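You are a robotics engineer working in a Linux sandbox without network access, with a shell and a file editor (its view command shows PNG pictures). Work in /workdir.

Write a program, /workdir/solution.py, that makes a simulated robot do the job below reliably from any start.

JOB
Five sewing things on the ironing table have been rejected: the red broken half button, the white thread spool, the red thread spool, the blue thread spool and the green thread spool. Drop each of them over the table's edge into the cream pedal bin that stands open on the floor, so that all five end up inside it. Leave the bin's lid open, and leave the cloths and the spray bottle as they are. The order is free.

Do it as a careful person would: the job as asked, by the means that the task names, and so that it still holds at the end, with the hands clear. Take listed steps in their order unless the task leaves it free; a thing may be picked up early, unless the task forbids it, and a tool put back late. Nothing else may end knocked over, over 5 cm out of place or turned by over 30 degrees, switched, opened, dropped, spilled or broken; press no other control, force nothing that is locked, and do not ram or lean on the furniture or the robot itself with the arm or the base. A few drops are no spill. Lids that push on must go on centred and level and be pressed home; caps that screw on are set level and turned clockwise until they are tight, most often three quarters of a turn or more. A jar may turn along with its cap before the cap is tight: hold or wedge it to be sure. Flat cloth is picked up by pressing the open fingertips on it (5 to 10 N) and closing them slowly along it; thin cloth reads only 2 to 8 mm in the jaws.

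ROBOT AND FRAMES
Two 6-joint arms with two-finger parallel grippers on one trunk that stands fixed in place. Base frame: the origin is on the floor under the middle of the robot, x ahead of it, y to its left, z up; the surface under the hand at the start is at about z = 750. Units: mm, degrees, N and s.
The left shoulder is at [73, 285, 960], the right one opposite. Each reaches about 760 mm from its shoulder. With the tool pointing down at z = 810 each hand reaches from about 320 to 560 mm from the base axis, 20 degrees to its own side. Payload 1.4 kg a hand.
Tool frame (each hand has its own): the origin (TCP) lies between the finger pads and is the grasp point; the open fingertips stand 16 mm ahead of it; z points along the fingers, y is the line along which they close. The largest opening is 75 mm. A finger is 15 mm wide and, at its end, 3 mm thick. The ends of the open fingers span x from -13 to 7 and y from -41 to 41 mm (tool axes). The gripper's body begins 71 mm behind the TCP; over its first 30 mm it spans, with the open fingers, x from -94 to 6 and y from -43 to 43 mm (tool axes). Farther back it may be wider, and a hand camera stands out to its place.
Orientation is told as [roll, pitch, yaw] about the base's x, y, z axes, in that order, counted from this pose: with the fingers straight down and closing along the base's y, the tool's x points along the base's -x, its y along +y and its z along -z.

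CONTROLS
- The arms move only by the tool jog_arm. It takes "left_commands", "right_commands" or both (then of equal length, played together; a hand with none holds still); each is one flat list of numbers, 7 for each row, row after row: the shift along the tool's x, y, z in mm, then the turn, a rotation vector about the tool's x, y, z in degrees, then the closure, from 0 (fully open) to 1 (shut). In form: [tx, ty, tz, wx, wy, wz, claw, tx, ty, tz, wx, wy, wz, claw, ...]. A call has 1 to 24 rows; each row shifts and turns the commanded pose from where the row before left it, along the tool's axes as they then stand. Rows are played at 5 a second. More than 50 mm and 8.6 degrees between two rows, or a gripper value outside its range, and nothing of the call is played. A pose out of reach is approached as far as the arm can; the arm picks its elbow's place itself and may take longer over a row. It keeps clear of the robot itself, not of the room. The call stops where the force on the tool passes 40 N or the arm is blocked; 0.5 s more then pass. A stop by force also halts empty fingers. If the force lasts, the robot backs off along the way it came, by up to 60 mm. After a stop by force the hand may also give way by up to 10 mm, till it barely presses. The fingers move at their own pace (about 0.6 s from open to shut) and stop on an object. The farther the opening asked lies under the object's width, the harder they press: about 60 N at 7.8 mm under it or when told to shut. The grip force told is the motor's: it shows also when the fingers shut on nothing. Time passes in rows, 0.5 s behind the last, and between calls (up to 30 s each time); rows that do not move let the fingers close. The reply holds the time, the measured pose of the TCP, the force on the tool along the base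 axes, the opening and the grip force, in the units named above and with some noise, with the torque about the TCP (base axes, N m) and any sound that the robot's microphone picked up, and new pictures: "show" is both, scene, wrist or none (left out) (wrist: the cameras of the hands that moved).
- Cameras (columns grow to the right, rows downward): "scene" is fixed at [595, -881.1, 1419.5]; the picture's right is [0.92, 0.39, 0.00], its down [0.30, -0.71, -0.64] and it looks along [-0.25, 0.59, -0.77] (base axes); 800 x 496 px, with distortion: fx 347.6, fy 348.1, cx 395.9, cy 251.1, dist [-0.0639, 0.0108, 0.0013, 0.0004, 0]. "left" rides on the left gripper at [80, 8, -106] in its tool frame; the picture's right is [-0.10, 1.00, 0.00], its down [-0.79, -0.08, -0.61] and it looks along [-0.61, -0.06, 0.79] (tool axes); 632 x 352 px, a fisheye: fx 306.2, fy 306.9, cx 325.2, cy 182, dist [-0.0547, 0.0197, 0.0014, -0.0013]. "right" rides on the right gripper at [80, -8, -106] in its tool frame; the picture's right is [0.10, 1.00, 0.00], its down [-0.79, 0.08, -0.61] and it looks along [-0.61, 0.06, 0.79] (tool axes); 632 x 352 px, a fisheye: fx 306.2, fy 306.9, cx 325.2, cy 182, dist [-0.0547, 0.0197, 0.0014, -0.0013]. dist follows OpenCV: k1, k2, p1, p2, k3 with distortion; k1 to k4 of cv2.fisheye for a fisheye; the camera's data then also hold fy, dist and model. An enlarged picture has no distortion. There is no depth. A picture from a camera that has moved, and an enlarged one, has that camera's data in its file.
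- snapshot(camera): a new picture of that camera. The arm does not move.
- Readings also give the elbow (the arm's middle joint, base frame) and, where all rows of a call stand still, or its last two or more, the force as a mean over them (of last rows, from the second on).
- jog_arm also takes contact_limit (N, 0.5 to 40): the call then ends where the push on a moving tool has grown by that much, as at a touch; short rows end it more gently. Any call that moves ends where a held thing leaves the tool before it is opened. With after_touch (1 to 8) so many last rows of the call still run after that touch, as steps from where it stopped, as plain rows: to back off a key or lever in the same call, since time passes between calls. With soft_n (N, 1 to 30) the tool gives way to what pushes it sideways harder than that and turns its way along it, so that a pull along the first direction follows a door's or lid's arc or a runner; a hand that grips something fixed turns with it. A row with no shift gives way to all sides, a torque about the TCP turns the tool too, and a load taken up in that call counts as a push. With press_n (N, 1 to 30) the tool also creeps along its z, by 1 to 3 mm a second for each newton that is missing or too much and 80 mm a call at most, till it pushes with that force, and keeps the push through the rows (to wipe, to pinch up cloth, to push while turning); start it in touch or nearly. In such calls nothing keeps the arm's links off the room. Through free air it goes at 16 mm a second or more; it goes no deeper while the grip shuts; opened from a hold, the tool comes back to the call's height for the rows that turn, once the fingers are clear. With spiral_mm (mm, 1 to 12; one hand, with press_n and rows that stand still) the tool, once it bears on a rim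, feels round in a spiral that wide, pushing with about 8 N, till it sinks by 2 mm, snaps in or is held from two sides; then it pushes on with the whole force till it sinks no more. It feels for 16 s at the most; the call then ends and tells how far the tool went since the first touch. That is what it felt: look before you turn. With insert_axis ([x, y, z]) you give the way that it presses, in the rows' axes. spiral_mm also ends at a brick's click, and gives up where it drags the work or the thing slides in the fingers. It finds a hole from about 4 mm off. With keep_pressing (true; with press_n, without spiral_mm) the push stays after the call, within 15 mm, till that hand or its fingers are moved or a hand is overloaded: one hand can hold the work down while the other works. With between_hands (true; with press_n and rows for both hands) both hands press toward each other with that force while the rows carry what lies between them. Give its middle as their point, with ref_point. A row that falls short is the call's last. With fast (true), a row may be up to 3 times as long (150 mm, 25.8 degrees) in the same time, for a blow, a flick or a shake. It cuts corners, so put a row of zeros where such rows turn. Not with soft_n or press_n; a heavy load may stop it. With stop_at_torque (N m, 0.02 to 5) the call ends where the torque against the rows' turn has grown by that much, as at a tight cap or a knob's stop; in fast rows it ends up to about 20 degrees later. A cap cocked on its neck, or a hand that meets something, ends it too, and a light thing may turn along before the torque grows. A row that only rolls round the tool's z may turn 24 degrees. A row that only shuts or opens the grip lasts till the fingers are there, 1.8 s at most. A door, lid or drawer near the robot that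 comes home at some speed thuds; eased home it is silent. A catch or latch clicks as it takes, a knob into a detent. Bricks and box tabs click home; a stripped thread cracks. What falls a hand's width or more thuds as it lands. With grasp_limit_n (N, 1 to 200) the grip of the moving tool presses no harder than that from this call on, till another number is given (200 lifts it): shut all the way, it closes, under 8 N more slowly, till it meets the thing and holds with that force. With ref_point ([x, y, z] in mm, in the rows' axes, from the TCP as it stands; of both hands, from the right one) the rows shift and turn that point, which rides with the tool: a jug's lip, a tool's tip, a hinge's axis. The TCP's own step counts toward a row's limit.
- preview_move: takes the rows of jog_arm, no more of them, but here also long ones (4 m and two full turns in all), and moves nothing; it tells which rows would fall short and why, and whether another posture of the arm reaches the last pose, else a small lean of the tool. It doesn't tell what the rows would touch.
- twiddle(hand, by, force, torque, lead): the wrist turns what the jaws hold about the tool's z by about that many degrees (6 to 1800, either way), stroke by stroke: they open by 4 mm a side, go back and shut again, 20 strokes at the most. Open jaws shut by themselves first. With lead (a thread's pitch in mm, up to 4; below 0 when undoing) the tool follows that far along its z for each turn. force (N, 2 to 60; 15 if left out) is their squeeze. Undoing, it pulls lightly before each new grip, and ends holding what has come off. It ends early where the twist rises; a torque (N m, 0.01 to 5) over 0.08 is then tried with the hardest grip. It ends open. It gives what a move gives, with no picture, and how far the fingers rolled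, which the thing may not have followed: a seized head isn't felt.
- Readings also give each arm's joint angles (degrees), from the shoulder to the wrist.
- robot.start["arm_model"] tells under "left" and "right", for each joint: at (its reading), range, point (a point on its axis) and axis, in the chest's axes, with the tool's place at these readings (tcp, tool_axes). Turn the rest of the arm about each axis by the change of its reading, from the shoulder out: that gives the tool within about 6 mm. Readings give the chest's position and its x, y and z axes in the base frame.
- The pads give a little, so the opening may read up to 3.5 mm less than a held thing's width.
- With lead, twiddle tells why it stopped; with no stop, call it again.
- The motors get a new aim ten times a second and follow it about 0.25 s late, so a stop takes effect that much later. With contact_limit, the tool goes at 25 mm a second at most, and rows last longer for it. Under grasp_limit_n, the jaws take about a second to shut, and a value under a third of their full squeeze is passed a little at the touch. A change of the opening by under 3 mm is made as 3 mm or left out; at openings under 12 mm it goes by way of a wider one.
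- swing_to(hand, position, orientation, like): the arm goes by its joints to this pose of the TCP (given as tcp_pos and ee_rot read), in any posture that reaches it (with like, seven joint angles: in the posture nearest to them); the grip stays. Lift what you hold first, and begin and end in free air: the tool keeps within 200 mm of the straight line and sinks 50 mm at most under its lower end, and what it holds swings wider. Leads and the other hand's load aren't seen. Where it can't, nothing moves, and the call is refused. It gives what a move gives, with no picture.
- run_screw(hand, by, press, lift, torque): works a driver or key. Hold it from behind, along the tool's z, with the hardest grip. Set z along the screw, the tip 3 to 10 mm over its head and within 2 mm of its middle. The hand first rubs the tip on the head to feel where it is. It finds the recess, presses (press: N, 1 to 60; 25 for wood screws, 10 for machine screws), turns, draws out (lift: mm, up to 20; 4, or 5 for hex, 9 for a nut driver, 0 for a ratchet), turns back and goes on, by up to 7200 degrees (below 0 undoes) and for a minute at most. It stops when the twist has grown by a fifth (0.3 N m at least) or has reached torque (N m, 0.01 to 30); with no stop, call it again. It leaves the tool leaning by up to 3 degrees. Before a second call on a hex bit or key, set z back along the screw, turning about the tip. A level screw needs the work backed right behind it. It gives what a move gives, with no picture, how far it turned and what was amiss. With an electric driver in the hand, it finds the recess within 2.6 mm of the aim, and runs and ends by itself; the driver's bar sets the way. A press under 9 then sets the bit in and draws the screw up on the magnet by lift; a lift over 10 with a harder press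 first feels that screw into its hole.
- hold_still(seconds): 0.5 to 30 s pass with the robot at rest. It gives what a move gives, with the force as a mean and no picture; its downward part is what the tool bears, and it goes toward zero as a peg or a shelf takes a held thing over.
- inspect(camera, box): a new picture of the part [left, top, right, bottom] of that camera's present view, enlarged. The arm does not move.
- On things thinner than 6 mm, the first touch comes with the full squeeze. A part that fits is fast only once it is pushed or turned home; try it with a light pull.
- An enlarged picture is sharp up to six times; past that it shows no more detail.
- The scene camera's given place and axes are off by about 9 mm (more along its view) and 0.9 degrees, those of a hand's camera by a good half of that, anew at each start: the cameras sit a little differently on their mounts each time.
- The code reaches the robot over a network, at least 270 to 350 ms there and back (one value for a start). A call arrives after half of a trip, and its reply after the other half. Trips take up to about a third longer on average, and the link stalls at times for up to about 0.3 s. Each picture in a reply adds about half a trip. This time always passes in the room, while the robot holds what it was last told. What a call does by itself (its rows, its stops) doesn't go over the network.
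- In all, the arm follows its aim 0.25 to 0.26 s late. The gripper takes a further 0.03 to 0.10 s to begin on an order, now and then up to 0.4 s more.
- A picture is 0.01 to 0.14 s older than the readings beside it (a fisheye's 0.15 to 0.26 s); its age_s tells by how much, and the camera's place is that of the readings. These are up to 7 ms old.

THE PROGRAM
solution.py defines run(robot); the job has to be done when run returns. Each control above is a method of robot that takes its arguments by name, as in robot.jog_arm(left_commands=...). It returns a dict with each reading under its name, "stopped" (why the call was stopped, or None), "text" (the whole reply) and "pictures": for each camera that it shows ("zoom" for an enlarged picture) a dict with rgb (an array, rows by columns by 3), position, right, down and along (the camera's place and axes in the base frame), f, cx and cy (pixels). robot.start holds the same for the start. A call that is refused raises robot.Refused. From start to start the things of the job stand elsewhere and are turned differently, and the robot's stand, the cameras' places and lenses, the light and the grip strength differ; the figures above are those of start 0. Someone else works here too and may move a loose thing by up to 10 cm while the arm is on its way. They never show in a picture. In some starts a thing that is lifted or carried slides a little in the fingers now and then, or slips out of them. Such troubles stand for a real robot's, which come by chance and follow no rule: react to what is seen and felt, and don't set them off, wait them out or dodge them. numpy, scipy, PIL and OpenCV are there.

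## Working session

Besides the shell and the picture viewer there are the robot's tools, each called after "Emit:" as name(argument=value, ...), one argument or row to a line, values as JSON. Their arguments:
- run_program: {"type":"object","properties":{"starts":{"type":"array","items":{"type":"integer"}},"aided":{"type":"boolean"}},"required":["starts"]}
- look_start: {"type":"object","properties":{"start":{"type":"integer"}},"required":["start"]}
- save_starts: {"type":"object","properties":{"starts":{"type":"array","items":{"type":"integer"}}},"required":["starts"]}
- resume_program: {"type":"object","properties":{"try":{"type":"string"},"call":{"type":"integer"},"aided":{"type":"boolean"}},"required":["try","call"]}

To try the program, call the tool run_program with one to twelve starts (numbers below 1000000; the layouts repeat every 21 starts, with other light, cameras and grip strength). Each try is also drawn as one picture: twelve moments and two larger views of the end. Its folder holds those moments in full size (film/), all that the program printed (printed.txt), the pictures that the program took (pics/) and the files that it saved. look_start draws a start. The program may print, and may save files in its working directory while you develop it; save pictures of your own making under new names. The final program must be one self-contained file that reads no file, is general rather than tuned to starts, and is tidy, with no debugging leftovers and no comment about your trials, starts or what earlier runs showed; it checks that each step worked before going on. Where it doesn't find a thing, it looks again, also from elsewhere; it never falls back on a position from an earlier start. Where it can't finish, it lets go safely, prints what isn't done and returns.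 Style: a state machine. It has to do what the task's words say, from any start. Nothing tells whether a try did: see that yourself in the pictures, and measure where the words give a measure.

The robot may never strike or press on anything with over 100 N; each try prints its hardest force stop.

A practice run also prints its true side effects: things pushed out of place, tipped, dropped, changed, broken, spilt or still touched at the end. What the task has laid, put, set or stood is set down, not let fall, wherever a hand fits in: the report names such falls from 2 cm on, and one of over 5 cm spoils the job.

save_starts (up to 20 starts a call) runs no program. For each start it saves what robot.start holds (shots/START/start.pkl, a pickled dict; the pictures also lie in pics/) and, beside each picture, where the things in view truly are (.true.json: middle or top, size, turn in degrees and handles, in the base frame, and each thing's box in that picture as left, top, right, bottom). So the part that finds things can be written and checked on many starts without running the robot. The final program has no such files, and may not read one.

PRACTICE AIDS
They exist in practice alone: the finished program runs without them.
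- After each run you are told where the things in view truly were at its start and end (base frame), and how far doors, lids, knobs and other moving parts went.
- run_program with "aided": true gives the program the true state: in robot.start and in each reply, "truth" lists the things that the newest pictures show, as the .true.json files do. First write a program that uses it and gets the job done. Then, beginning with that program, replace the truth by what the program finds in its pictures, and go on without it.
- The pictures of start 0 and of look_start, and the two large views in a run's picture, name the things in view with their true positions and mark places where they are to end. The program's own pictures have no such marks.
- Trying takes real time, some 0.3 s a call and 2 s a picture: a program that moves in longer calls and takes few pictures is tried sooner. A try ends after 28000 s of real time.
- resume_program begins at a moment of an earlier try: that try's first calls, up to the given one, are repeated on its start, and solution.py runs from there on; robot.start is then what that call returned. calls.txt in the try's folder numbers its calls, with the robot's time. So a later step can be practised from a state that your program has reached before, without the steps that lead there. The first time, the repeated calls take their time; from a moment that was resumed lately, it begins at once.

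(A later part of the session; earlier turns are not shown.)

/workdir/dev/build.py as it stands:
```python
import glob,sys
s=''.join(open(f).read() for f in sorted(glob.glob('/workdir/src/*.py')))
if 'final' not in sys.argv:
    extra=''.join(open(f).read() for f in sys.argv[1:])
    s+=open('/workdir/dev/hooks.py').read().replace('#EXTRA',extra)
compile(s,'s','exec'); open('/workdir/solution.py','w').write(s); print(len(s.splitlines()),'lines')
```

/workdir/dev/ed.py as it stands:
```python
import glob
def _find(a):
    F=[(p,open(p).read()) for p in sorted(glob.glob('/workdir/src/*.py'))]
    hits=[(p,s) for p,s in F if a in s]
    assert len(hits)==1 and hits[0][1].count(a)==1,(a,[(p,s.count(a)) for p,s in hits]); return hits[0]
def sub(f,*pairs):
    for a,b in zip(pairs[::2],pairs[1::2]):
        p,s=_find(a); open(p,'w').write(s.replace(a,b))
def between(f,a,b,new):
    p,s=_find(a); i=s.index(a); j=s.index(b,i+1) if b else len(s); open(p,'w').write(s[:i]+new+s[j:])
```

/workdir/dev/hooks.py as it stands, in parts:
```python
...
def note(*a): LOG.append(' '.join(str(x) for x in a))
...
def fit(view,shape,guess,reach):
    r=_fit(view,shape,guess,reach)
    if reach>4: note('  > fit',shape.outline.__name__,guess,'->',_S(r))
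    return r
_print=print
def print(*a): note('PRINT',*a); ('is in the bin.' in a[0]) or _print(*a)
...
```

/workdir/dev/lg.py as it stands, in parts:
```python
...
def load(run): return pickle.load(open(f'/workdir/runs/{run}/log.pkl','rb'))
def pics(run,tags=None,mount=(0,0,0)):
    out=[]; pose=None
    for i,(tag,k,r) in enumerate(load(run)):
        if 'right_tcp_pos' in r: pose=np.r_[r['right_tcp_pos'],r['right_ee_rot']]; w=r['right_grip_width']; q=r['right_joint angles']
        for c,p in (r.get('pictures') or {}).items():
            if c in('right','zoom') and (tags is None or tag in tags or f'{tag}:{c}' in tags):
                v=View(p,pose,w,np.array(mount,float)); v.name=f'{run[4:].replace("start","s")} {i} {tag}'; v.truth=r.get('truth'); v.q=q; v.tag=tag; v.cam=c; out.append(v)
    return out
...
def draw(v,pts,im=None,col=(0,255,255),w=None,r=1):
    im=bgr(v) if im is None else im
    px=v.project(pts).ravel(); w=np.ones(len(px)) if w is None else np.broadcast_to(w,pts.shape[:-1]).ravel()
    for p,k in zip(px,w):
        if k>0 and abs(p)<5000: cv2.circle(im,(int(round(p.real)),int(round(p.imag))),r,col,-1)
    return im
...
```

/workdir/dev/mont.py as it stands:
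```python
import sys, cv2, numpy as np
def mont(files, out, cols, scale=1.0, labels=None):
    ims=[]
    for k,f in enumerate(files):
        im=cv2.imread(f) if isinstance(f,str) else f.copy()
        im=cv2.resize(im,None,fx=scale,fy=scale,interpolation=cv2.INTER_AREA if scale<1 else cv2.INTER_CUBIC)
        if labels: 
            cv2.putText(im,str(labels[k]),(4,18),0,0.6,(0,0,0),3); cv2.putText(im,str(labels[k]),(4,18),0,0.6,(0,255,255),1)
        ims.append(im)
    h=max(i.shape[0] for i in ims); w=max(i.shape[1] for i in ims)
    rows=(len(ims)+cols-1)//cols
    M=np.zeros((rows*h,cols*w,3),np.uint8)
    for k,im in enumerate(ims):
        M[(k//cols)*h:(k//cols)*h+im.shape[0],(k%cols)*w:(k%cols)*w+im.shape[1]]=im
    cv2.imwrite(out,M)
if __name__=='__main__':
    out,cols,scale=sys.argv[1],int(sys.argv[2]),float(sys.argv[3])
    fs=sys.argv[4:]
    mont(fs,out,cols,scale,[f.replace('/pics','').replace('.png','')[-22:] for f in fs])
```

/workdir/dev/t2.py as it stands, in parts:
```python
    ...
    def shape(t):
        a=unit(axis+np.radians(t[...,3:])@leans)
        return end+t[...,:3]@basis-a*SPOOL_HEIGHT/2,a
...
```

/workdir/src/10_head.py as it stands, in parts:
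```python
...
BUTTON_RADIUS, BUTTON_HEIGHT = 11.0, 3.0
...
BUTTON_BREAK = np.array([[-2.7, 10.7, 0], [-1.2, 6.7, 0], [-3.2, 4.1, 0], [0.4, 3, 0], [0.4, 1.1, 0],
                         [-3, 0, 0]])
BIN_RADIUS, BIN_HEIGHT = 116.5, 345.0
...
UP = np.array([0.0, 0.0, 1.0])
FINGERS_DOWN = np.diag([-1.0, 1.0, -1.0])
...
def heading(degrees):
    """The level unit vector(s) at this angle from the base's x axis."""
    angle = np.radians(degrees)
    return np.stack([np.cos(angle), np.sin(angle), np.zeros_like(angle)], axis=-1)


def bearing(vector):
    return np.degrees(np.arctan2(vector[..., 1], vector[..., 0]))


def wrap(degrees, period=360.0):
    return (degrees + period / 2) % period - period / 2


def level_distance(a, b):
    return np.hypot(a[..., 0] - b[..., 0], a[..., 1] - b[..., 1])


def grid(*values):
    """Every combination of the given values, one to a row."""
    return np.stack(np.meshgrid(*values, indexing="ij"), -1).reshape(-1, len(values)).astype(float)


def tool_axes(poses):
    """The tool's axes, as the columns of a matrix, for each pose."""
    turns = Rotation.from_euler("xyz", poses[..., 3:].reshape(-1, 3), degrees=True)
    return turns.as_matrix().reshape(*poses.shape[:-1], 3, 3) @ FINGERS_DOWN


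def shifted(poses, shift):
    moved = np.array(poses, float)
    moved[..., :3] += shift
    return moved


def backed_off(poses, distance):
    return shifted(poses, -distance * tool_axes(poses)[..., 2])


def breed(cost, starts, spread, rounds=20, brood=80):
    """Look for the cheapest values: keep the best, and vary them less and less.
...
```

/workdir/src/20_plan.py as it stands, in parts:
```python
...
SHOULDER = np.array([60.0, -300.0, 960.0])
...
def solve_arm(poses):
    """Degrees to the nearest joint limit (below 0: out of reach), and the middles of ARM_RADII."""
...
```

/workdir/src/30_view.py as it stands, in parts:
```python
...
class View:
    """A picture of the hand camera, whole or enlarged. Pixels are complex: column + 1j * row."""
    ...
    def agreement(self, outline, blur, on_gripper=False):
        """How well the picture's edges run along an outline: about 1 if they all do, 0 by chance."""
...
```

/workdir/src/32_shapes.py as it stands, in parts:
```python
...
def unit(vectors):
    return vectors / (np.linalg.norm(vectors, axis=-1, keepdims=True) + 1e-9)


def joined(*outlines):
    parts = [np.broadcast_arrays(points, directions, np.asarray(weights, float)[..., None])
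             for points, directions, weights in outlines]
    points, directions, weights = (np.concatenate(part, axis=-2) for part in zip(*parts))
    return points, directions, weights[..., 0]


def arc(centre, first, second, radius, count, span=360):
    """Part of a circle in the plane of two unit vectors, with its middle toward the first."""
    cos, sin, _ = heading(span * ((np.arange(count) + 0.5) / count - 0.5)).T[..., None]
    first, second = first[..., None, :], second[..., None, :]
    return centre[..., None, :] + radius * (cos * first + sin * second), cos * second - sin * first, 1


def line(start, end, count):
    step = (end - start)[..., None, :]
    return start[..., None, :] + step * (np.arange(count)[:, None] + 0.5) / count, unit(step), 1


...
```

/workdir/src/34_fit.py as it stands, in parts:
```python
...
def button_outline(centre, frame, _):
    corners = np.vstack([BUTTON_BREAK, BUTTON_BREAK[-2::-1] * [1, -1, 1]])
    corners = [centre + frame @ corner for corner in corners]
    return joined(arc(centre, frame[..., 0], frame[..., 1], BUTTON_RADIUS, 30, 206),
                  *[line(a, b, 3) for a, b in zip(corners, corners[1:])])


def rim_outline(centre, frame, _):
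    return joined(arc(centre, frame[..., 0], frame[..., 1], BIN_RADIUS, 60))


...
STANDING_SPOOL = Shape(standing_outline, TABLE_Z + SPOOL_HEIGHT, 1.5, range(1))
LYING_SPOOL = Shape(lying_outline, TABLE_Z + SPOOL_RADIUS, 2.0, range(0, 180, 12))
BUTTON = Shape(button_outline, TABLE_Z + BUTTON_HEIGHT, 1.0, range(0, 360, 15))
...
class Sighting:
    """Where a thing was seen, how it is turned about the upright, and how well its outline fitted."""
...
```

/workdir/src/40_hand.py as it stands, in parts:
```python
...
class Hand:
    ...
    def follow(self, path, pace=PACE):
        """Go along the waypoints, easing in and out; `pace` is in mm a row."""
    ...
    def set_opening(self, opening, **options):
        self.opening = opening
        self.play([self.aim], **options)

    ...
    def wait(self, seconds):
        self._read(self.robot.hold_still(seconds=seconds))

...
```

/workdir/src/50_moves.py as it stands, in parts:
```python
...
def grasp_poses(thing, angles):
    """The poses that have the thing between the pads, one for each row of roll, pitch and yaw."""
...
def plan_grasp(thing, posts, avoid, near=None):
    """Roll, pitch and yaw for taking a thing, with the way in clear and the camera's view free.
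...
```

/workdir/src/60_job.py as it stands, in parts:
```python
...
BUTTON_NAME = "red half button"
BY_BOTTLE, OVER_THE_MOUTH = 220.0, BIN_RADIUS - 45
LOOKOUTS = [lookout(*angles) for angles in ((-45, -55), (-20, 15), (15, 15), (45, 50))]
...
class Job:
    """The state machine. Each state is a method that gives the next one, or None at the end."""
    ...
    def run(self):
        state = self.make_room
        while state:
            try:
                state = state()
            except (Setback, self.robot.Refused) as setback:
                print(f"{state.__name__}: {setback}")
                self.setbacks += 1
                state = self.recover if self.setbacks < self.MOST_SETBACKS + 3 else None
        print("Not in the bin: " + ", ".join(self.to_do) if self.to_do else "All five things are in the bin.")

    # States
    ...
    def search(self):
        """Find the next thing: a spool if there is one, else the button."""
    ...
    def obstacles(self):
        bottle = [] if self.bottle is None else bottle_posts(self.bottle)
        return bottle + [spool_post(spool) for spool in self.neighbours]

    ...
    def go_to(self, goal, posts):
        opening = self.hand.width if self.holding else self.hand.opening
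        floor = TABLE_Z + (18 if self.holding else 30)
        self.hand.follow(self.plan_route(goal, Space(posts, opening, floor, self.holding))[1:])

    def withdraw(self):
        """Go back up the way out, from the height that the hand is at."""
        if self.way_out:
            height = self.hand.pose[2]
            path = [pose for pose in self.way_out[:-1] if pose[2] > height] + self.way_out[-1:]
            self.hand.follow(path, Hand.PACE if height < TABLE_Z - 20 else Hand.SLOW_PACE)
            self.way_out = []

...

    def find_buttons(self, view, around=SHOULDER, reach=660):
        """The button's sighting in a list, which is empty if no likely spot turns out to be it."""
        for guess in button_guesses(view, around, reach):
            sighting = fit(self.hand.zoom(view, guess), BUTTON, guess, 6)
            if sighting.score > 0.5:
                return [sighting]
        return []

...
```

View /workdir/dev/z1.png

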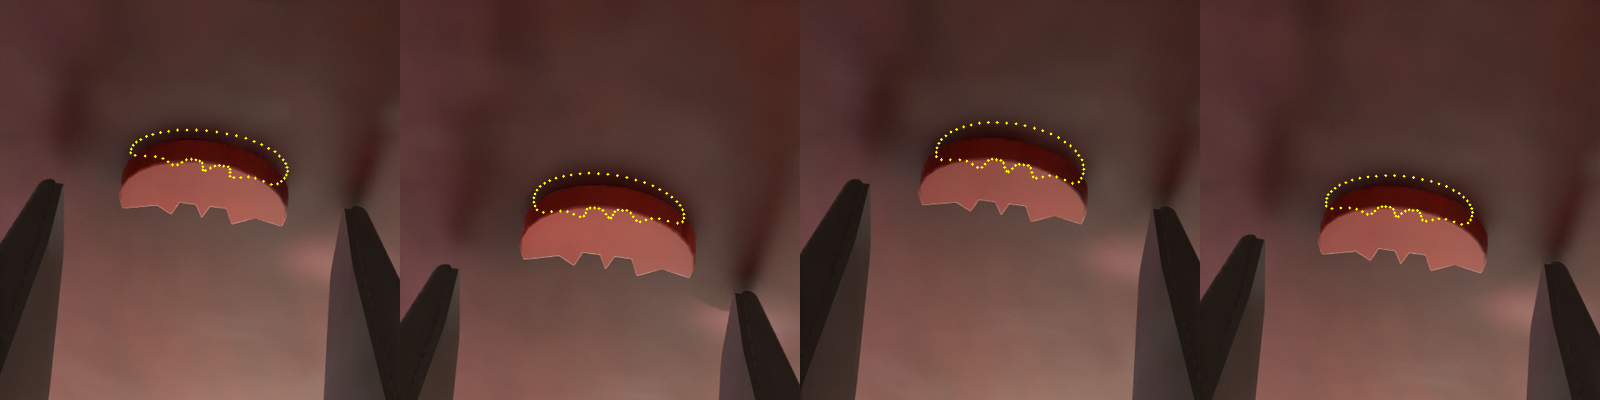

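```bash
cd /workdir/dev; cat > z3.py <<'E'
from lg import *
import re
D=[]
for d in sorted(glob.glob('/workdir/runs/01[2345]_*')):
    run=os.path.basename(d); T=open(d+'/log.txt').read()
    mount=[float(x) for x in re.search(r'find_mount \[(.*)\]',T).group(1).split()]
    P={int(v.name.split()[1]):v for v in pics(run,mount=mount) if v.cam=='zoom'}
    for m in re.finditer(r'#(\d+) inspect\n  > fit button_outline \[(.*?)\] -> b\[(.*?)\] t(-?\d+) s(-?[\d.]+)',T):
        v=P[int(m.group(1))]
        D.append(dict(name=v.name,tag=v.tag,picture=v.picture,pose=v.pose,opening=v.opening,mount=np.array(mount),guess=np.array(m.group(2).split(),float),place=np.array(m.group(3).split(),float),turn=float(m.group(4)),score=float(m.group(5))))
pickle.dump(D,open('btn.pkl','wb')); print(len(D))
for tag in('search','approach','straddle_button'):
    print(tag,np.sort([d['score'] for d in D if d['tag']==tag]).round(2).tolist())
E
python z3.py
```

```text
869
search [0.03, 0.06, 0.06, 0.07, 0.07, 0.08, 0.08, 0.09, 0.09, 0.09, 0.09, 0.09, 0.1, 0.1, 0.1, 0.1, 0.1, 0.1, 0.1, 0.1, 0.1, 0.1, 0.1, 0.1, 0.11, 0.11, 0.11, 0.11, 0.11, 0.11, 0.11, 0.12, 0.12, 0.12, 0.12, 0.12, 0.12, 0.12, 0.12, 0.12, 0.12, 0.12, 0.12, 0.12, 0.12, 0.12, 0.12, 0.13, 0.13, 0.13, 0.13, 0.13, 0.14, 0.14, 0.14, 0.14, 0.14, 0.14, 0.14, 0.14, 0.14, 0.15, 0.15, 0.15, 0.15, 0.15, 0.15, 0.16, 0.16, 0.16, 0.16, 0.16, 0.16, 0.16, 0.16, 0.16, 0.16, 0.16, 0.16, 0.16, 0.17, 0.17, 0.17, 0.17, 0.17, 0.17, 0.17, 0.17, 0.17, 0.17, 0.17, 0.17, 0.17, 0.17, 0.17, 0.17, 0.17, 0.17, 0.17, 0.17, 0.17, 0.17, 0.17, 0.17, 0.17, 0.17, 0.17, 0.17, 0.18, 0.18, 0.18, 0.18, 0.18, 0.18, 0.18, 0.18, 0.18, 0.18, 0.18, 0.18, 0.18, 0.18, 0.18, 0.18, 0.18, 0.18, 0.18, 0.18, 0.18, 0.18, 0.18, 0.18, 0.18, 0.18, 0.18, 0.18, 0.18, 0.19, 0.19, 0.19, 0.19,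 0.19, 0.19, 0.19, 0.19, 0.19, 0.19, 0.19, 0.19, 0.19, 0.19, 0.19, 0.19, 0.19, 0.19, 0.19, 0.19, 0.19, 0.19, 0.19, 0.19, 0.19, 0.19, 0.19, 0.2, 0.2, 0.2, 0.2, 0.2, 0.2, 0.2, 0.2, 0.2, 0.2, 0.2, 0.2, 0.2, 0.2, 0.2, 0.2, 0.2, 0.2, 0.2, 0.2, 0.2, 0.2, 0.2, 0.2, 0.2, 0.2, 0.2, 0.2, 0.2, 0.2, 0.2, 0.21, 0.21, 0.21, 0.21, 0.21, 0.21, 0.21, 0.21, 0.21, 0.21, 0.22, 0.22, 0.22, 0.22, 0.22, 0.22, 0.22, 0.22, 0.22, 0.22, 0.23, 0.23, 0.23, 0.23, 0.23, 0.23, 0.23, 0.23, 0.24, 0.24, 0.24, 0.24, 0.24, 0.24, 0.24, 0.24, 0.24, 0.24, 0.24, 0.24, 0.25, 0.25, 0.25, 0.25, 0.25, 0.25, 0.25, 0.25, 0.25, 0.26, 0.26, 0.26, 0.26, 0.26, 0.26, 0.26, 0.27, 0.27, 0.28, 0.28, 0.29, 0.29, 0.29, 0.29, 0.29, 0.29, 0.3, 0.3, 0.3, 0.31, 0.31, 0.31, 0.31, 0.31, 0.31, 0.31, 0.31, 0.31, 0.31, 0.32, 0.32, 0.32, 0.32, 0.32, 0.32, 0.32, 0.32, 0.32, 0.32, 0.32, 0.33, 0.33, 0.33, 0.33, 0.33, 0.33, 0.33, 0.33, 0.33, 0.33, 0.33, 0.33, 0.33, 0.33, 0.33, 0.33, 0.33, 0.33, 0.33, 0.33, 0.33, 0.34, 0.34, 0.34, 0.34, 0.34, 0.34, 0.34, 0.34, 0.34, 0.34, 0.34, 0.34, 0.34, 0.34, 0.35, 0.35, 0.35, 0.35, 0.35, 0.35, 0.35, 0.35, 0.35, 0.35, 0.35, 0.35, 0.35, 0.35, 0.35, 0.35, 0.35, 0.35, 0.35, 0.35, 0.35, 0.35, 0.35, 0.35, 0.35, 0.35, 0.35, 0.35, 0.35, 0.36, 0.36, 0.36, 0.36, 0.36, 0.36, 0.36, 0.36, 0.36, 0.36, 0.36, 0.36, 0.36, 0.36, 0.36, 0.36, 0.37, 0.37, 0.37, 0.37, 0.37, 0.37, 0.37, 0.37, 0.37, 0.37, 0.37, 0.37, 0.37, 0.37, 0.37, 0.38, 0.38, 0.38, 0.39, 0.39, 0.39, 0.4, 0.4, 0.4, 0.4, 0.4, 0.41, 0.42, 0.43, 0.43, 0.43, 0.43, 0.43, 0.43, 0.44, 0.44, 0.44, 0.44, 0.44, 0.44, 0.45, 0.45, 0.45, 0.45, 0.45, 0.45, 0.46, 0.46, 0.46, 0.46, 0.47, 0.47, 0.47, 0.47, 0.48, 0.48, 0.48, 0.48, 0.49, 0.5, 0.54, 0.55, 0.56, 0.56, 0.57, 0.57, 0.57, 0.57, 0.57, 0.57, 0.57, 0.57, 0.58, 0.58, 0.58, 0.58, 0.58, 0.58, 0.58, 0.58, 0.59, 0.6, 0.6,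 0.6, 0.6, 0.6, 0.6, 0.6, 0.61, 0.61, 0.61, 0.61, 0.61, 0.61, 0.61, 0.61, 0.61, 0.61, 0.62, 0.62, 0.62, 0.62, 0.62, 0.63, 0.64, 0.64, 0.64, 0.65, 0.65, 0.65, 0.66, 0.66, 0.66, 0.66, 0.67, 0.67, 0.67, 0.68, 0.68, 0.68, 0.68, 0.68, 0.68, 0.69, 0.69, 0.7, 0.7, 0.7, 0.7, 0.71]
approach [0.11, 0.12, 0.53, 0.58, 0.62, 0.65, 0.65, 0.67, 0.67, 0.67, 0.67, 0.68, 0.68, 0.68, 0.68, 0.69, 0.69, 0.69, 0.69, 0.69, 0.69, 0.69, 0.69, 0.7, 0.7, 0.7, 0.7, 0.7, 0.7, 0.71, 0.71, 0.71, 0.71, 0.71, 0.71, 0.72, 0.72, 0.72, 0.72, 0.72, 0.72, 0.72, 0.72, 0.72, 0.72, 0.72, 0.72, 0.72, 0.72, 0.72, 0.72, 0.72, 0.73, 0.73, 0.73, 0.73, 0.73, 0.73, 0.73, 0.73, 0.73, 0.73, 0.74, 0.74, 0.74, 0.74, 0.74, 0.74, 0.74, 0.74, 0.74, 0.74, 0.74, 0.74, 0.74, 0.74, 0.74, 0.74, 0.74, 0.74, 0.74, 0.74, 0.74, 0.75, 0.75, 0.75, 0.75, 0.75, 0.75, 0.75, 0.75, 0.75, 0.75, 0.75, 0.75, 0.75, 0.75, 0.75, 0.75, 0.75, 0.76, 0.76, 0.76, 0.76, 0.76, 0.76, 0.76, 0.76, 0.76, 0.77, 0.77, 0.77, 0.77, 0.77, 0.77, 0.77, 0.77, 0.77, 0.77, 0.77, 0.77, 0.77, 0.77, 0.77, 0.77, 0.78, 0.78, 0.78, 0.78, 0.78, 0.79, 0.79, 0.79, 0.79, 0.79, 0.79, 0.79, 0.8, 0.8, 0.81, 0.81, 0.82, 0.82, 0.82, 0.84, 0.84, 0.84, 0.85, 0.85, 0.85, 0.86]
straddle_button [0.13, 0.2, 0.36, 0.38, 0.4, 0.48, 0.5, 0.5, 0.51, 0.52, 0.52, 0.52, 0.52, 0.53, 0.54, 0.55, 0.55, 0.56, 0.56, 0.56, 0.56, 0.56, 0.57, 0.57, 0.57, 0.57, 0.58, 0.58, 0.58, 0.58, 0.58, 0.58, 0.58, 0.59, 0.59, 0.6, 0.6, 0.6, 0.6, 0.6, 0.6, 0.6, 0.6, 0.6, 0.6, 0.6, 0.6, 0.61, 0.61, 0.61, 0.61, 0.61, 0.61, 0.61, 0.61, 0.61, 0.62, 0.62, 0.62, 0.62, 0.62, 0.62, 0.62, 0.62, 0.62, 0.62, 0.62, 0.62, 0.62, 0.62, 0.62, 0.62, 0.62, 0.62, 0.62, 0.62, 0.63, 0.63, 0.63, 0.63, 0.63, 0.63, 0.63, 0.63, 0.63, 0.63, 0.63, 0.63, 0.63, 0.63, 0.63, 0.63, 0.63, 0.63, 0.63, 0.63, 0.63, 0.63, 0.64, 0.64, 0.64, 0.64, 0.64,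 0.64, 0.64, 0.64, 0.64, 0.64, 0.64, 0.64, 0.64, 0.64, 0.64, 0.65, 0.65, 0.65, 0.65, 0.65, 0.65, 0.65, 0.65, 0.65, 0.65, 0.65, 0.65, 0.65, 0.65, 0.65, 0.65, 0.65, 0.65, 0.66, 0.66, 0.66, 0.66, 0.66, 0.66, 0.66, 0.66, 0.66, 0.66, 0.66, 0.66, 0.66, 0.66, 0.66, 0.66, 0.66, 0.67, 0.67, 0.67, 0.67, 0.67, 0.67, 0.67, 0.67, 0.67, 0.67, 0.68, 0.68, 0.68, 0.68, 0.68, 0.68, 0.68, 0.68, 0.68, 0.68, 0.68, 0.68, 0.69, 0.69, 0.69, 0.69, 0.69, 0.69, 0.69, 0.69, 0.69, 0.69, 0.69, 0.69, 0.7, 0.7, 0.7, 0.7, 0.7, 0.7, 0.7, 0.7, 0.7, 0.7, 0.7, 0.71, 0.71, 0.71, 0.71, 0.71, 0.71, 0.71, 0.71, 0.71, 0.72, 0.72, 0.72, 0.72, 0.72, 0.73, 0.73, 0.73, 0.73, 0.74, 0.75, 0.75, 0.76, 0.76, 0.76, 0.77, 0.77, 0.77, 0.77, 0.79, 0.8]
```

```bash
cd /workdir/dev; cat > z4.py <<'E'
from lg import *
D=pickle.load(open('btn.pkl','rb'))
L=sorted([d for d in D if 0.36<=d['score']<0.57 and d['tag']=='search'],key=lambda d:-d['score'])[:84]
ims=[]
for d in L:
    im=cv2.resize(d['picture']['rgb'][158:474,158:474,::-1],(110,110),interpolation=cv2.INTER_AREA).copy()
    cv2.putText(im,f"{d['score']:.2f} {d['name'].split()[0]}",(2,12),0,0.4,(0,255,255),1); ims.append(im)
while len(ims)%12: ims.append(ims[0]*0)
cv2.imwrite('z1.png',np.vstack([np.hstack(ims[i:i+12]) for i in range(0,len(ims),12)]))
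E
python z4.py
```

```text
(no output)
```

View /workdir/dev/z1.png

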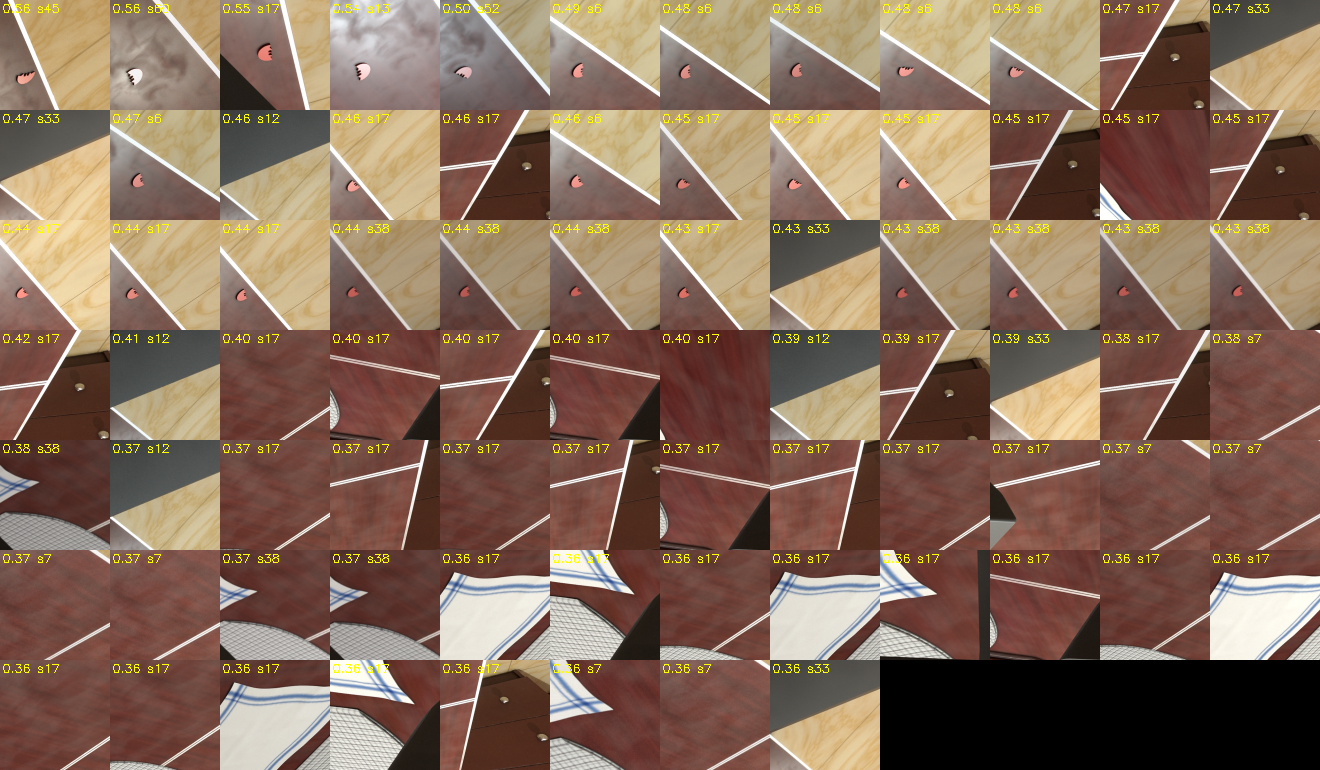

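```bash
cd /workdir/dev; cat > z5.py <<'E'
from lg import *
D=pickle.load(open('btn.pkl','rb'))
var=sys.argv[1]
def button_wall(centre, frame, eye):
    corners = np.vstack([BUTTON_BREAK, BUTTON_BREAK[-2::-1] * [1, -1, 1]])
    corners = [centre + frame @ corner for corner in corners]
    foot = centre - BUTTON_HEIGHT * frame[..., 2]
    points, directions, _ = arc(foot, frame[..., 0], frame[..., 1], BUTTON_RADIUS, 20, 206)
    facing = (unit(points - foot[..., None, :]) * unit(eye - foot)[..., None, :]).sum(-1)
    return joined(arc(centre, frame[..., 0], frame[..., 1], BUTTON_RADIUS, 30, 206),
                  (points, directions, np.clip(2*facing, 0, 1)),
                  *[line(a, b, 3) for a, b in zip(corners, corners[1:])])
def fit2(view, shape, guess, reach, rivals=3):
    distance = np.linalg.norm(guess - view.place)
    ray = unit(guess - view.place)
    aside = unit(np.cross(ray, view.axes[:, 1]))
    basis = np.array([aside, np.cross(ray, aside), ray])
    blur = 0.5 * shape.step * view.focal[0] / distance
    doubt = np.array([np.inf, np.inf, 6 + distance / 25, 4, 4, np.inf])
    def placed(trials):
        return guess + trials[..., :3] @ basis, tool_axes(trials) @ FINGERS_DOWN
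    def cost(trials, share):
        outline = shape.outline(*placed(trials), view.place)
        return 0.008 * ((trials / doubt) ** 2).sum(-1) - view.agreement(outline, blur * share)
    shifts = np.arange(-reach, reach + 0.1, shape.step)
    spread = [shape.step / 2, shape.step / 2, doubt[2] / 2, 2, 2, shape.turns.step / 2]
    starts=grid(shifts, shifts, [-doubt[2], 0, doubt[2]], [0], [0], shape.turns)
    starts=starts[np.argsort(cost(starts,1.0))]
    found=[]
    for _ in range(rivals):
        near=level_distance(starts,starts[0])<2.5*shape.step
        found.append(breed(cost,starts[near][:12],spread)); starts=starts[~near]
    best,least=min(found,key=itemgetter(1))
    place, frame = placed(best)
    return Sighting(shape, place, best[5], -least, frame)
SH=replace(BUTTON,outline=button_wall) if 'w' in var else BUTTON
F=fit2 if 'r' in var else fit
out=[]; t0=time.process_time()
for k,d in enumerate(D):
    if d['tag']=='search' and d['score']<0.36: out.append(None); continue
    v=View(d['picture'],d['pose'],d['opening'],d['mount'])
    s=F(v,SH,d['guess'],8 if d['tag']=='straddle_button' else 6); out.append((s.place,s.turn,s.score))
print(var,(time.process_time()-t0)/sum(o is not None for o in out))
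pickle.dump(out,open(f'btn_{var}.pkl','wb'))
E
export OMP_NUM_THREADS=1 OPENBLAS_NUM_THREADS=1; (timeout 570 python z5.py w & timeout 570 python z5.py r; wait)
```

```text
r 0.20835237313076924
w 0.22701665758461537
```

```bash
cd /workdir/dev; export OMP_NUM_THREADS=1; python z5.py wr; cat > z6.py <<'E'
import pickle,numpy as np
np.set_printoptions(precision=2,suppress=True,linewidth=200)
D=pickle.load(open('btn.pkl','rb')); V={k:pickle.load(open(f'btn_{k}.pkl','rb')) for k in('r','w','wr')}
for tag in('search','approach','straddle_button'):
    I=[i for i,d in enumerate(D) if d['tag']==tag and V['r'][i] is not None]
    print(tag,len(I))
    for k in V:
        ds=np.array([V[k][i][2]-D[i]['score'] for i in I if D[i]['score']>0.5]); dp=np.array([V[k][i][0]-D[i]['place'] for i in I if D[i]['score']>0.5])
        print(' ',k,'dscore',np.percentile(ds,[0,5,50,95,100]),'dplace',np.percentile(np.linalg.norm(dp,axis=1),[50,95,100]),'dz',dp[:,2].mean().round(2))
for i,d in enumerate(D):
    if V['r'][i] is not None and d['score']<=0.5 and (d['tag']!='search' or max(V[k][i][2] for k in V)>0.465): print(d['name'],d['score'],[round(float(V[k][i][2]),2) for k in V])
E
python z6.py
```

```text
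wr 0.2937107769807692
search 146
  r dscore [-0.01 -0.    0.    0.    0.01] dplace [0.63 2.17 3.84] dz -0.05
  w dscore [-0.03 -0.03  0.    0.03  0.03] dplace [1.07 4.43 7.06] dz -0.71
  wr dscore [-0.03 -0.03  0.    0.03  0.03] dplace [1.07 4.43 7.55] dz -0.79
approach 151
  r dscore [-0.01 -0.    0.    0.01  0.01] dplace [0.24 0.77 1.2 ] dz -0.02
  w dscore [-0.03 -0.02 -0.    0.01  0.03] dplace [0.31 1.27 2.37] dz -0.08
  wr dscore [-0.03 -0.02 -0.    0.01  0.03] dplace [0.31 1.23 2.37] dz -0.11
straddle_button 223
  r dscore [-0.1  -0.01  0.    0.01  0.03] dplace [0.17 0.95 2.22] dz -0.01
  w dscore [-0.03 -0.01  0.    0.02  0.04] dplace [0.33 1.36 5.79] dz -0.2
  wr dscore [-0.03 -0.01  0.    0.02  0.04] dplace [0.33 1.34 5.79] dz -0.19
s12 348 straddle_button 0.5 [0.51, 0.54, 0.54]
s12 360 straddle_button 0.48 [0.48, 0.51, 0.51]
s17 167 search 0.45 [0.45, 0.47, 0.47]
s17 218 straddle_button 0.5 [0.4, 0.54, 0.55]
s17 251 search 0.45 [0.45, 0.47, 0.47]
s17 315 search 0.45 [0.45, 0.47, 0.47]
s17 404 search 0.46 [0.46, 0.48, 0.48]
s17 510 search 0.46 [0.47, 0.37, 0.49]
s17 586 search 0.47 [0.43, 0.5, 0.49]
s17 662 search 0.45 [0.44, 0.5, 0.48]
s17 670 approach 0.11 [0.11, 0.11, 0.12]
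s17 671 approach 0.12 [0.13, 0.14, 0.15]
s17 748 search 0.45 [0.49, 0.42, 0.42]
s17 823 search 0.42 [0.47, 0.49, 0.49]
s17 824 search 0.39 [0.44, 0.36, 0.47]
s7 130 straddle_button 0.2 [0.19, 0.14, 0.18]
s33 131 search 0.47 [0.47, 0.46, 0.46]
s33 164 search 0.47 [0.47, 0.46, 0.46]
s6 137 search 0.48 [0.48, 0.49, 0.49]
s6 175 search 0.49 [0.49, 0.5, 0.5]
s6 213 search 0.47 [0.47, 0.49, 0.49]
s6 255 search 0.48 [0.48, 0.49, 0.49]
s6 293 search 0.46 [0.46, 0.48, 0.48]
s6 326 search 0.48 [0.48, 0.5, 0.5]
s6 368 search 0.48 [0.47, 0.49, 0.49]
s20 130 straddle_button 0.13 [0.14, 0.12, 0.14]
s52 132 search 0.5 [0.5, 0.49, 0.49]
s61 142 straddle_button 0.38 [0.75, 0.76, 0.76]
s61 146 straddle_button 0.4 [0.74, 0.72, 0.72]
s61 167 straddle_button 0.36 [0.74, 0.74, 0.74]
```

```bash
cd /workdir/dev; cat > edit.py <<'E'
from ed import *
between('','def button_outline(','def rim_outline(','''def button_outline(centre, frame, eye):
    """The top face, and the foot of the round wall as far as that faces `eye`."""
    corners = np.vstack([BUTTON_BREAK, BUTTON_BREAK[-2::-1] * [1, -1, 1]])
    corners = [centre + frame @ corner for corner in corners]
    foot = centre - BUTTON_HEIGHT * frame[..., 2]
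    points, directions, _ = arc(foot, frame[..., 0], frame[..., 1], BUTTON_RADIUS, 20, 206)
    facing = (unit(points - foot[..., None, :]) * unit(eye - foot)[..., None, :]).sum(-1)
    return joined(arc(centre, frame[..., 0], frame[..., 1], BUTTON_RADIUS, 30, 206),
                  (points, directions, np.clip(2 * facing, 0, 1)),
                  *[line(a, b, 3) for a, b in zip(corners, corners[1:])])


''')
E
python edit.py; cat > z7.py <<'E'
from lg import *
D=pickle.load(open('btn.pkl','rb')); L=[]
for k,d in enumerate(D):
    if d['tag']=='search' and d['score']<0.3: continue
    v=View(d['picture'],d['pose'],d['opening'],d['mount'])
    s=fit(v,BUTTON,d['guess'],8 if d['tag']=='straddle_button' else 6)
    p,di,w=button_outline(s.place,s.frame,v.place)
    across=np.abs(di@s.frame[:,0])>0.7
    a=v.agreement((p,di,w*[across,~across]),1)
    L.append((k,s.score,a.min(),d['tag']))
pickle.dump(L,open('btn_parts.pkl','wb'))
L2=sorted([l for l in L if l[1]>0.36 and l[2]<0.52],key=lambda l:-l[2])[:96]
ims=[]
for k,sc,a,tag in L2:
    d=D[k]; im=cv2.resize(d['picture']['rgb'][158:474,158:474,::-1],(100,100),interpolation=cv2.INTER_AREA).copy()
    cv2.putText(im,f"{a:.2f} {sc:.2f} {tag[:2]}",(2,12),0,0.4,(0,255,255),1); ims.append(im)
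while len(ims)%12: ims.append(ims[0]*0)
cv2.imwrite('z1.png',np.vstack([np.hstack(ims[i:i+12]) for i in range(0,len(ims),12)]))
E
python z7.py
```

```text
(no output)
```

View /workdir/dev/z1.png

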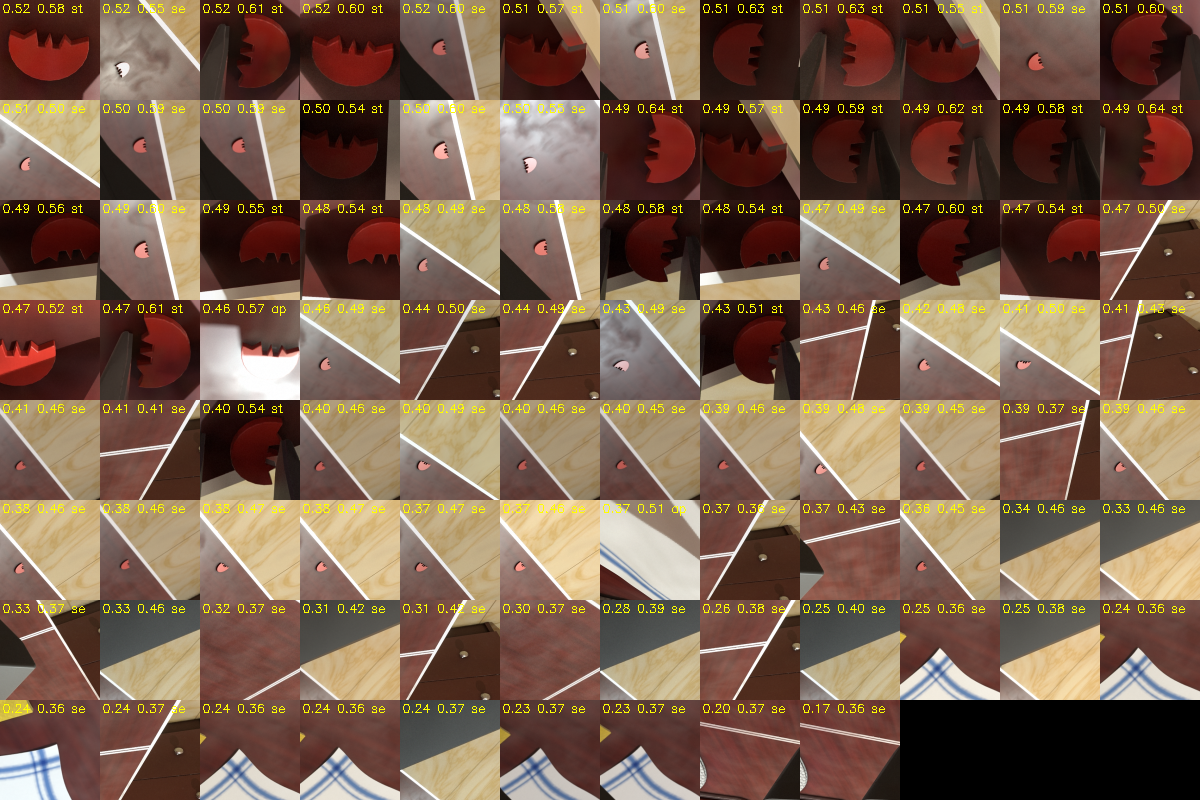

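```bash
cd /workdir/dev; cat > z8.py <<'E'
from lg import *
D=pickle.load(open('btn.pkl','rb')); L=pickle.load(open('btn_parts.pkl','rb'))
K=[k for k,s,a,t in L if (t=='approach' and s>0.3 and a<0.47) or (D[k]['name'] in('s17 586 search','s33 131 search'))]
ims=[]
for k in K:
    d=D[k]; v=View(d['picture'],d['pose'],d['opening'],d['mount']); s=fit(v,BUTTON,d['guess'],6)
    o=button_outline(s.place,s.frame,v.place)
    print(d['name'],d['guess'],s.place,round(s.score,2),d['score'])
    ims.append(cv2.resize(draw(v,o[0],w=o[2],r=1),(350,350),interpolation=cv2.INTER_AREA))
cv2.imwrite('z1.png',np.hstack(ims))
E
python z8.py
```

```text
s17 586 search [640.5 291.  753. ] [642.5 279.9 760.6] 0.5 0.47
s17 672 approach [ 705.  -307.5  753. ] [ 697.2 -304.1  762.7] 0.51 0.53
s33 131 search [394.5 -28.5 753. ] [390.6 -31.1 753.6] 0.46 0.47
s46 123 approach [ 504.  -103.5  753. ] [497.2 -99.9 751.8] 0.57 0.58
```

View /workdir/dev/z1.png

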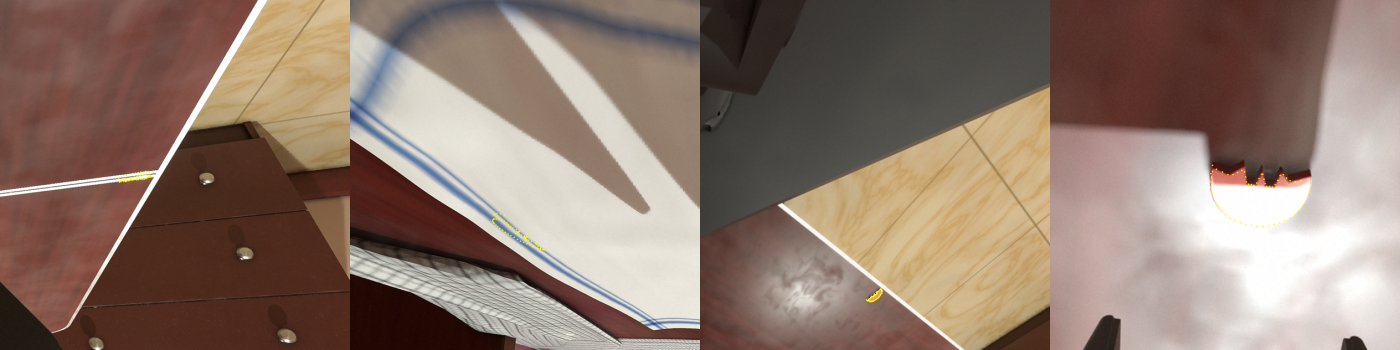

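```bash
cd /workdir/dev; cat lay.py | head -30; cat > z9.py <<'E'
from lg import *
for shape,turns in((STANDING_SPOOL,[0]),(LYING_SPOOL,[0,45,90,135]),(BUTTON,[0,30,60,90,120,150])):
  for r in (540,580,620,650,680,710):
    row=[]
    for t in turns:
        p=np.r_[(SHOULDER+r*heading(45))[:2],shape.z]
        try:
            a=plan_grasp(Sighting(shape,p,45+t),[],[]); g=grasp_poses(Sighting(shape,p,45+t),a[None])
            row.append(f'{a[0]:.0f}/{a[1]:.0f}/{wrap(a[2]-45-t,180):.0f} m{solve_arm(g)[0][0]:.0f}')
        except Setback: row.append('X')
    print(shape.outline.__name__,r,' | '.join(row))
E
python z9.py
```

```text
from lg import *
def layout(s):
    T={}
    for c in('scene','left','right'):
        for t in json.load(open(f'/workdir/shots/{s}/pics/000_{c}.true.json'))['things']: T[(t['name'],tuple(t['centre']))]=t
    T=list(T.values())
    b=[t for t in T if t['name']=='water spray bottle'][0]; n=[t for t in T if t['name']=='pedal bin'][0]; bt=[t for t in T if 'button' in t['name']][0]
    B=np.array(b['centre'])+6*heading(b['yaw'])
    return dict(bottle=B,nozzle=b['yaw']+180,bin=np.r_[n['centre'][:2],345],lid=n['yaw']+90,spools=np.array([t['centre'] for t in T if 'spool' in t['name']],float),button=np.array(bt['centre'],float),apex=bt['yaw']+90)
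def gaps(sp,poses,posts):
    room,ac,ar=solve_arm(poses)
    hand=poses[...,None,:3]+sp.balls[:,:3]@np.swapaxes(tool_axes(poses),-1,-2)
    C=np.concatenate([hand,ac],-2); r=np.r_[sp.balls[:,3],ar]
    return min((p.distance(C)-r).min() for p in posts)
standing_outline 540 0/-17/0 m9
standing_outline 580 0/-26/-0 m8
standing_outline 620 0/-36/0 m7
standing_outline 650 -0/-42/0 m5
standing_outline 680 0/-49/-0 m3
standing_outline 710 -31/-50/44 m0
lying_outline 540 0/-17/-0 m8 | -0/-19/-1 m9 | -6/12/9 m12 | 0/-19/1 m9
lying_outline 580 -0/-26/0 m8 | -1/-32/-2 m8 | -9/-34/-16 m5 | 1/-32/2 m8
lying_outline 620 0/-35/-0 m7 | -3/-39/-7 m6 | 12/-40/24 m2 | 3/-39/7 m6
lying_outline 650 -0/-42/-0 m5 | -5/-45/-11 m4 | 13/-46/31 m0 | 5/-45/11 m4
lying_outline 680 -0/-49/-0 m3 | -6/-51/-15 m1 | -14/-54/-39 m0 | 6/-51/15 m1
lying_outline 710 -22/-53/29 m-0 | -17/-55/-23 m-0 | -27/-53/-43 m-0 | -24/-53/76 m-0
button_outline 540 0/-16/0 m8 | -0/-17/-0 m8 | 0/12/4 m5 | 0/-16/90 m8 | -0/11/-3 m5 | 0/-17/0 m8
button_outline 580 0/-25/0 m7 | -0/-27/-1 m7 | -1/-33/-4 m5 | -0/-25/-90 m7 | 1/-33/4 m5 | 0/-26/1 m7
button_outline 620 0/-34/-0 m6 | -1/-36/-2 m5 | 1/-36/-87 m5 | 0/-33/90 m6 | -1/-35/88 m5 | 1/-35/2 m5
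button_outline 650 0/-40/0 m4 | -1/-42/-4 m2 | 1/-42/-85 m2 | -0/-40/-90 m4 | -1/-41/86 m3 | 1/-42/4 m3
button_outline 680 0/-46/0 m1 | -1/-49/-6 m0 | 1/-49/-83 m0 | 0/-46/-90 m1 | -1/-48/83 m0 | 1/-48/6 m0
button_outline 710 -1/-54/1 m-0 | -11/-53/-12 m-0 | 1/-54/-63 m-0 | -5/-54/-82 m-0 | -4/-54/73 m0 | 3/-53/22 m-0
```

```bash
cd /workdir/dev; cat ex_button.py; cat ex_lying.py | head -40
```

```text
_pg=plan_grasp; NARROW=False
def plan_grasp(thing,posts,avoid,near=None):
    return _pg(thing,posts,[thing.turn,thing.turn+180]*2 if NARROW and thing.shape is BUTTON else avoid,near)
_run=Job.run
_search=Job.search
def search(self):
    global NARROW
    if self.to_do==[BUTTON_NAME] and not hasattr(self,'res'):
        self.res=[]
        for k in range(6):
            NARROW=k%2==1; self.tries=[]; n=len(self.robot.log); state=lambda:_search(self)
            try:
                while state.__name__ not in('carry','finish'): state=state()
                r=state.__name__
            except Setback as e:
                note('SETBACK',e); r=str(e)[:28]; self.recover()
            self.res.append(f'{"WN"[k%2]} {r} w{self.hand.width} {len(self.robot.log)-n}')
            if self.holding:
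                self.grasp[5]-=15*(k%2)*np.sign(self.grasp[5]-bearing(self.grasp[:3]-SHOULDER)); self.put_back()
            if r=='finish': break
        _print(self.res); NARROW=False; self.tries=[]
    return _search(self)
Job.search=search
_run=Job.run
def _experiment(self):
    self.make_room(); self.survey(); res=[]
    def attempt(last):
        state=self.search
        try:
            while state.__name__ not in(last,'finish'): state=state()
            return state.__name__
        except Setback as e:
            note('SETBACK',e); self.recover(); return str(e)[:28]
    self.to_do=[BUTTON_NAME]
    for k in range(3):
        self.tries=[]; n=len(self.robot.log)
        r=attempt('carry'); res.append(f'{r} w{self.hand.width} {len(self.robot.log)-n}')
        if self.holding:
            self.grasp[5]-=20*np.sign(self.grasp[5]-bearing(self.grasp[:3]-SHOULDER)); self.put_back()
    _print(res)
    self.to_do=list(SPOOL_NAMES.values())
    for k in range(3):
        self.tries=[Try(s) for s in getattr(self,'done',[]) for _ in range(5)]; r=attempt('carry')
        if self.holding:
            self.done=getattr(self,'done',[])+[self.target.place]
            self.robot.tag='tip'; g=shifted(self.grasp,6*UP); g[4]+=38*(1 if g[4]<-5 else -1)
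            try: self.hand.follow([shifted(g,50*UP),g])
            except Setback: pass
            self.hand.set_opening(70); self.hand.wait(1); self.holding=False; self.hand.follow([shifted(self.hand.pose,70*UP)])
    self.tries=[]; self.to_do.append(BUTTON_NAME); note('REAL JOB')
    Job.make_room=Job.inspect_bin
    _run(self)
Job.run=_experiment
```

```bash
cd /workdir/dev; cat > edit.py <<'E'
from ed import *
sub('','around=SHOULDER, reach=660','around=SHOULDER, reach=ARM_REACH',
'BY_BOTTLE, OVER_THE_MOUTH = 220.0, BIN_RADIUS - 45','ARM_REACH, BY_BOTTLE, OVER_THE_MOUTH = 710.0, 220.0, BIN_RADIUS - 45',
'''        print("Not in the bin: " + ", ".join(self.to_do) if self.to_do else "All five things are in the bin.")
''','''        if self.to_do:
            print("Not done, as these were not brought to the bin: " + ", ".join(self.to_do))
        else:
            print("All five things are in the bin.")
''')
E
python edit.py; cat > ex_far.py <<'E'
_carry=Job.carry
def carry(self):
    done=self.__dict__.setdefault('far_done',[])
    kind=self.target.shape is BUTTON
    if kind in done: return _carry(self)
    done.append(kind); self.robot.tag='far'
    b=bearing(self.bottle-SHOULDER)
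    swing=58 if b>5 else 36
    far=np.r_[(SHOULDER+(660 if kind else 675)*heading(swing))[:2],self.target.shape.z]
    th=Sighting(self.target.shape,far,swing+180); a=plan_grasp(th,self.obstacles(),[])
    g=shifted(grasp_poses(th,a[None])[0],(12 if kind else 8)*UP)
    try:
        self.go_to(shifted(backed_off(g,50),12*UP),self.obstacles()); self.hand.follow([g],10)
    except Setback as e: note('SETBACK',e)
    self.hand.set_opening(60); self.hand.wait(1); self.holding=False; self.tries=[]
    self.way_out=[backed_off(self.hand.pose,80)]; self.withdraw(); _print('put at',far,a)
    return self.search
Job.carry=carry
E
python build.py ex_far.py
```

```text
1366 lines
```

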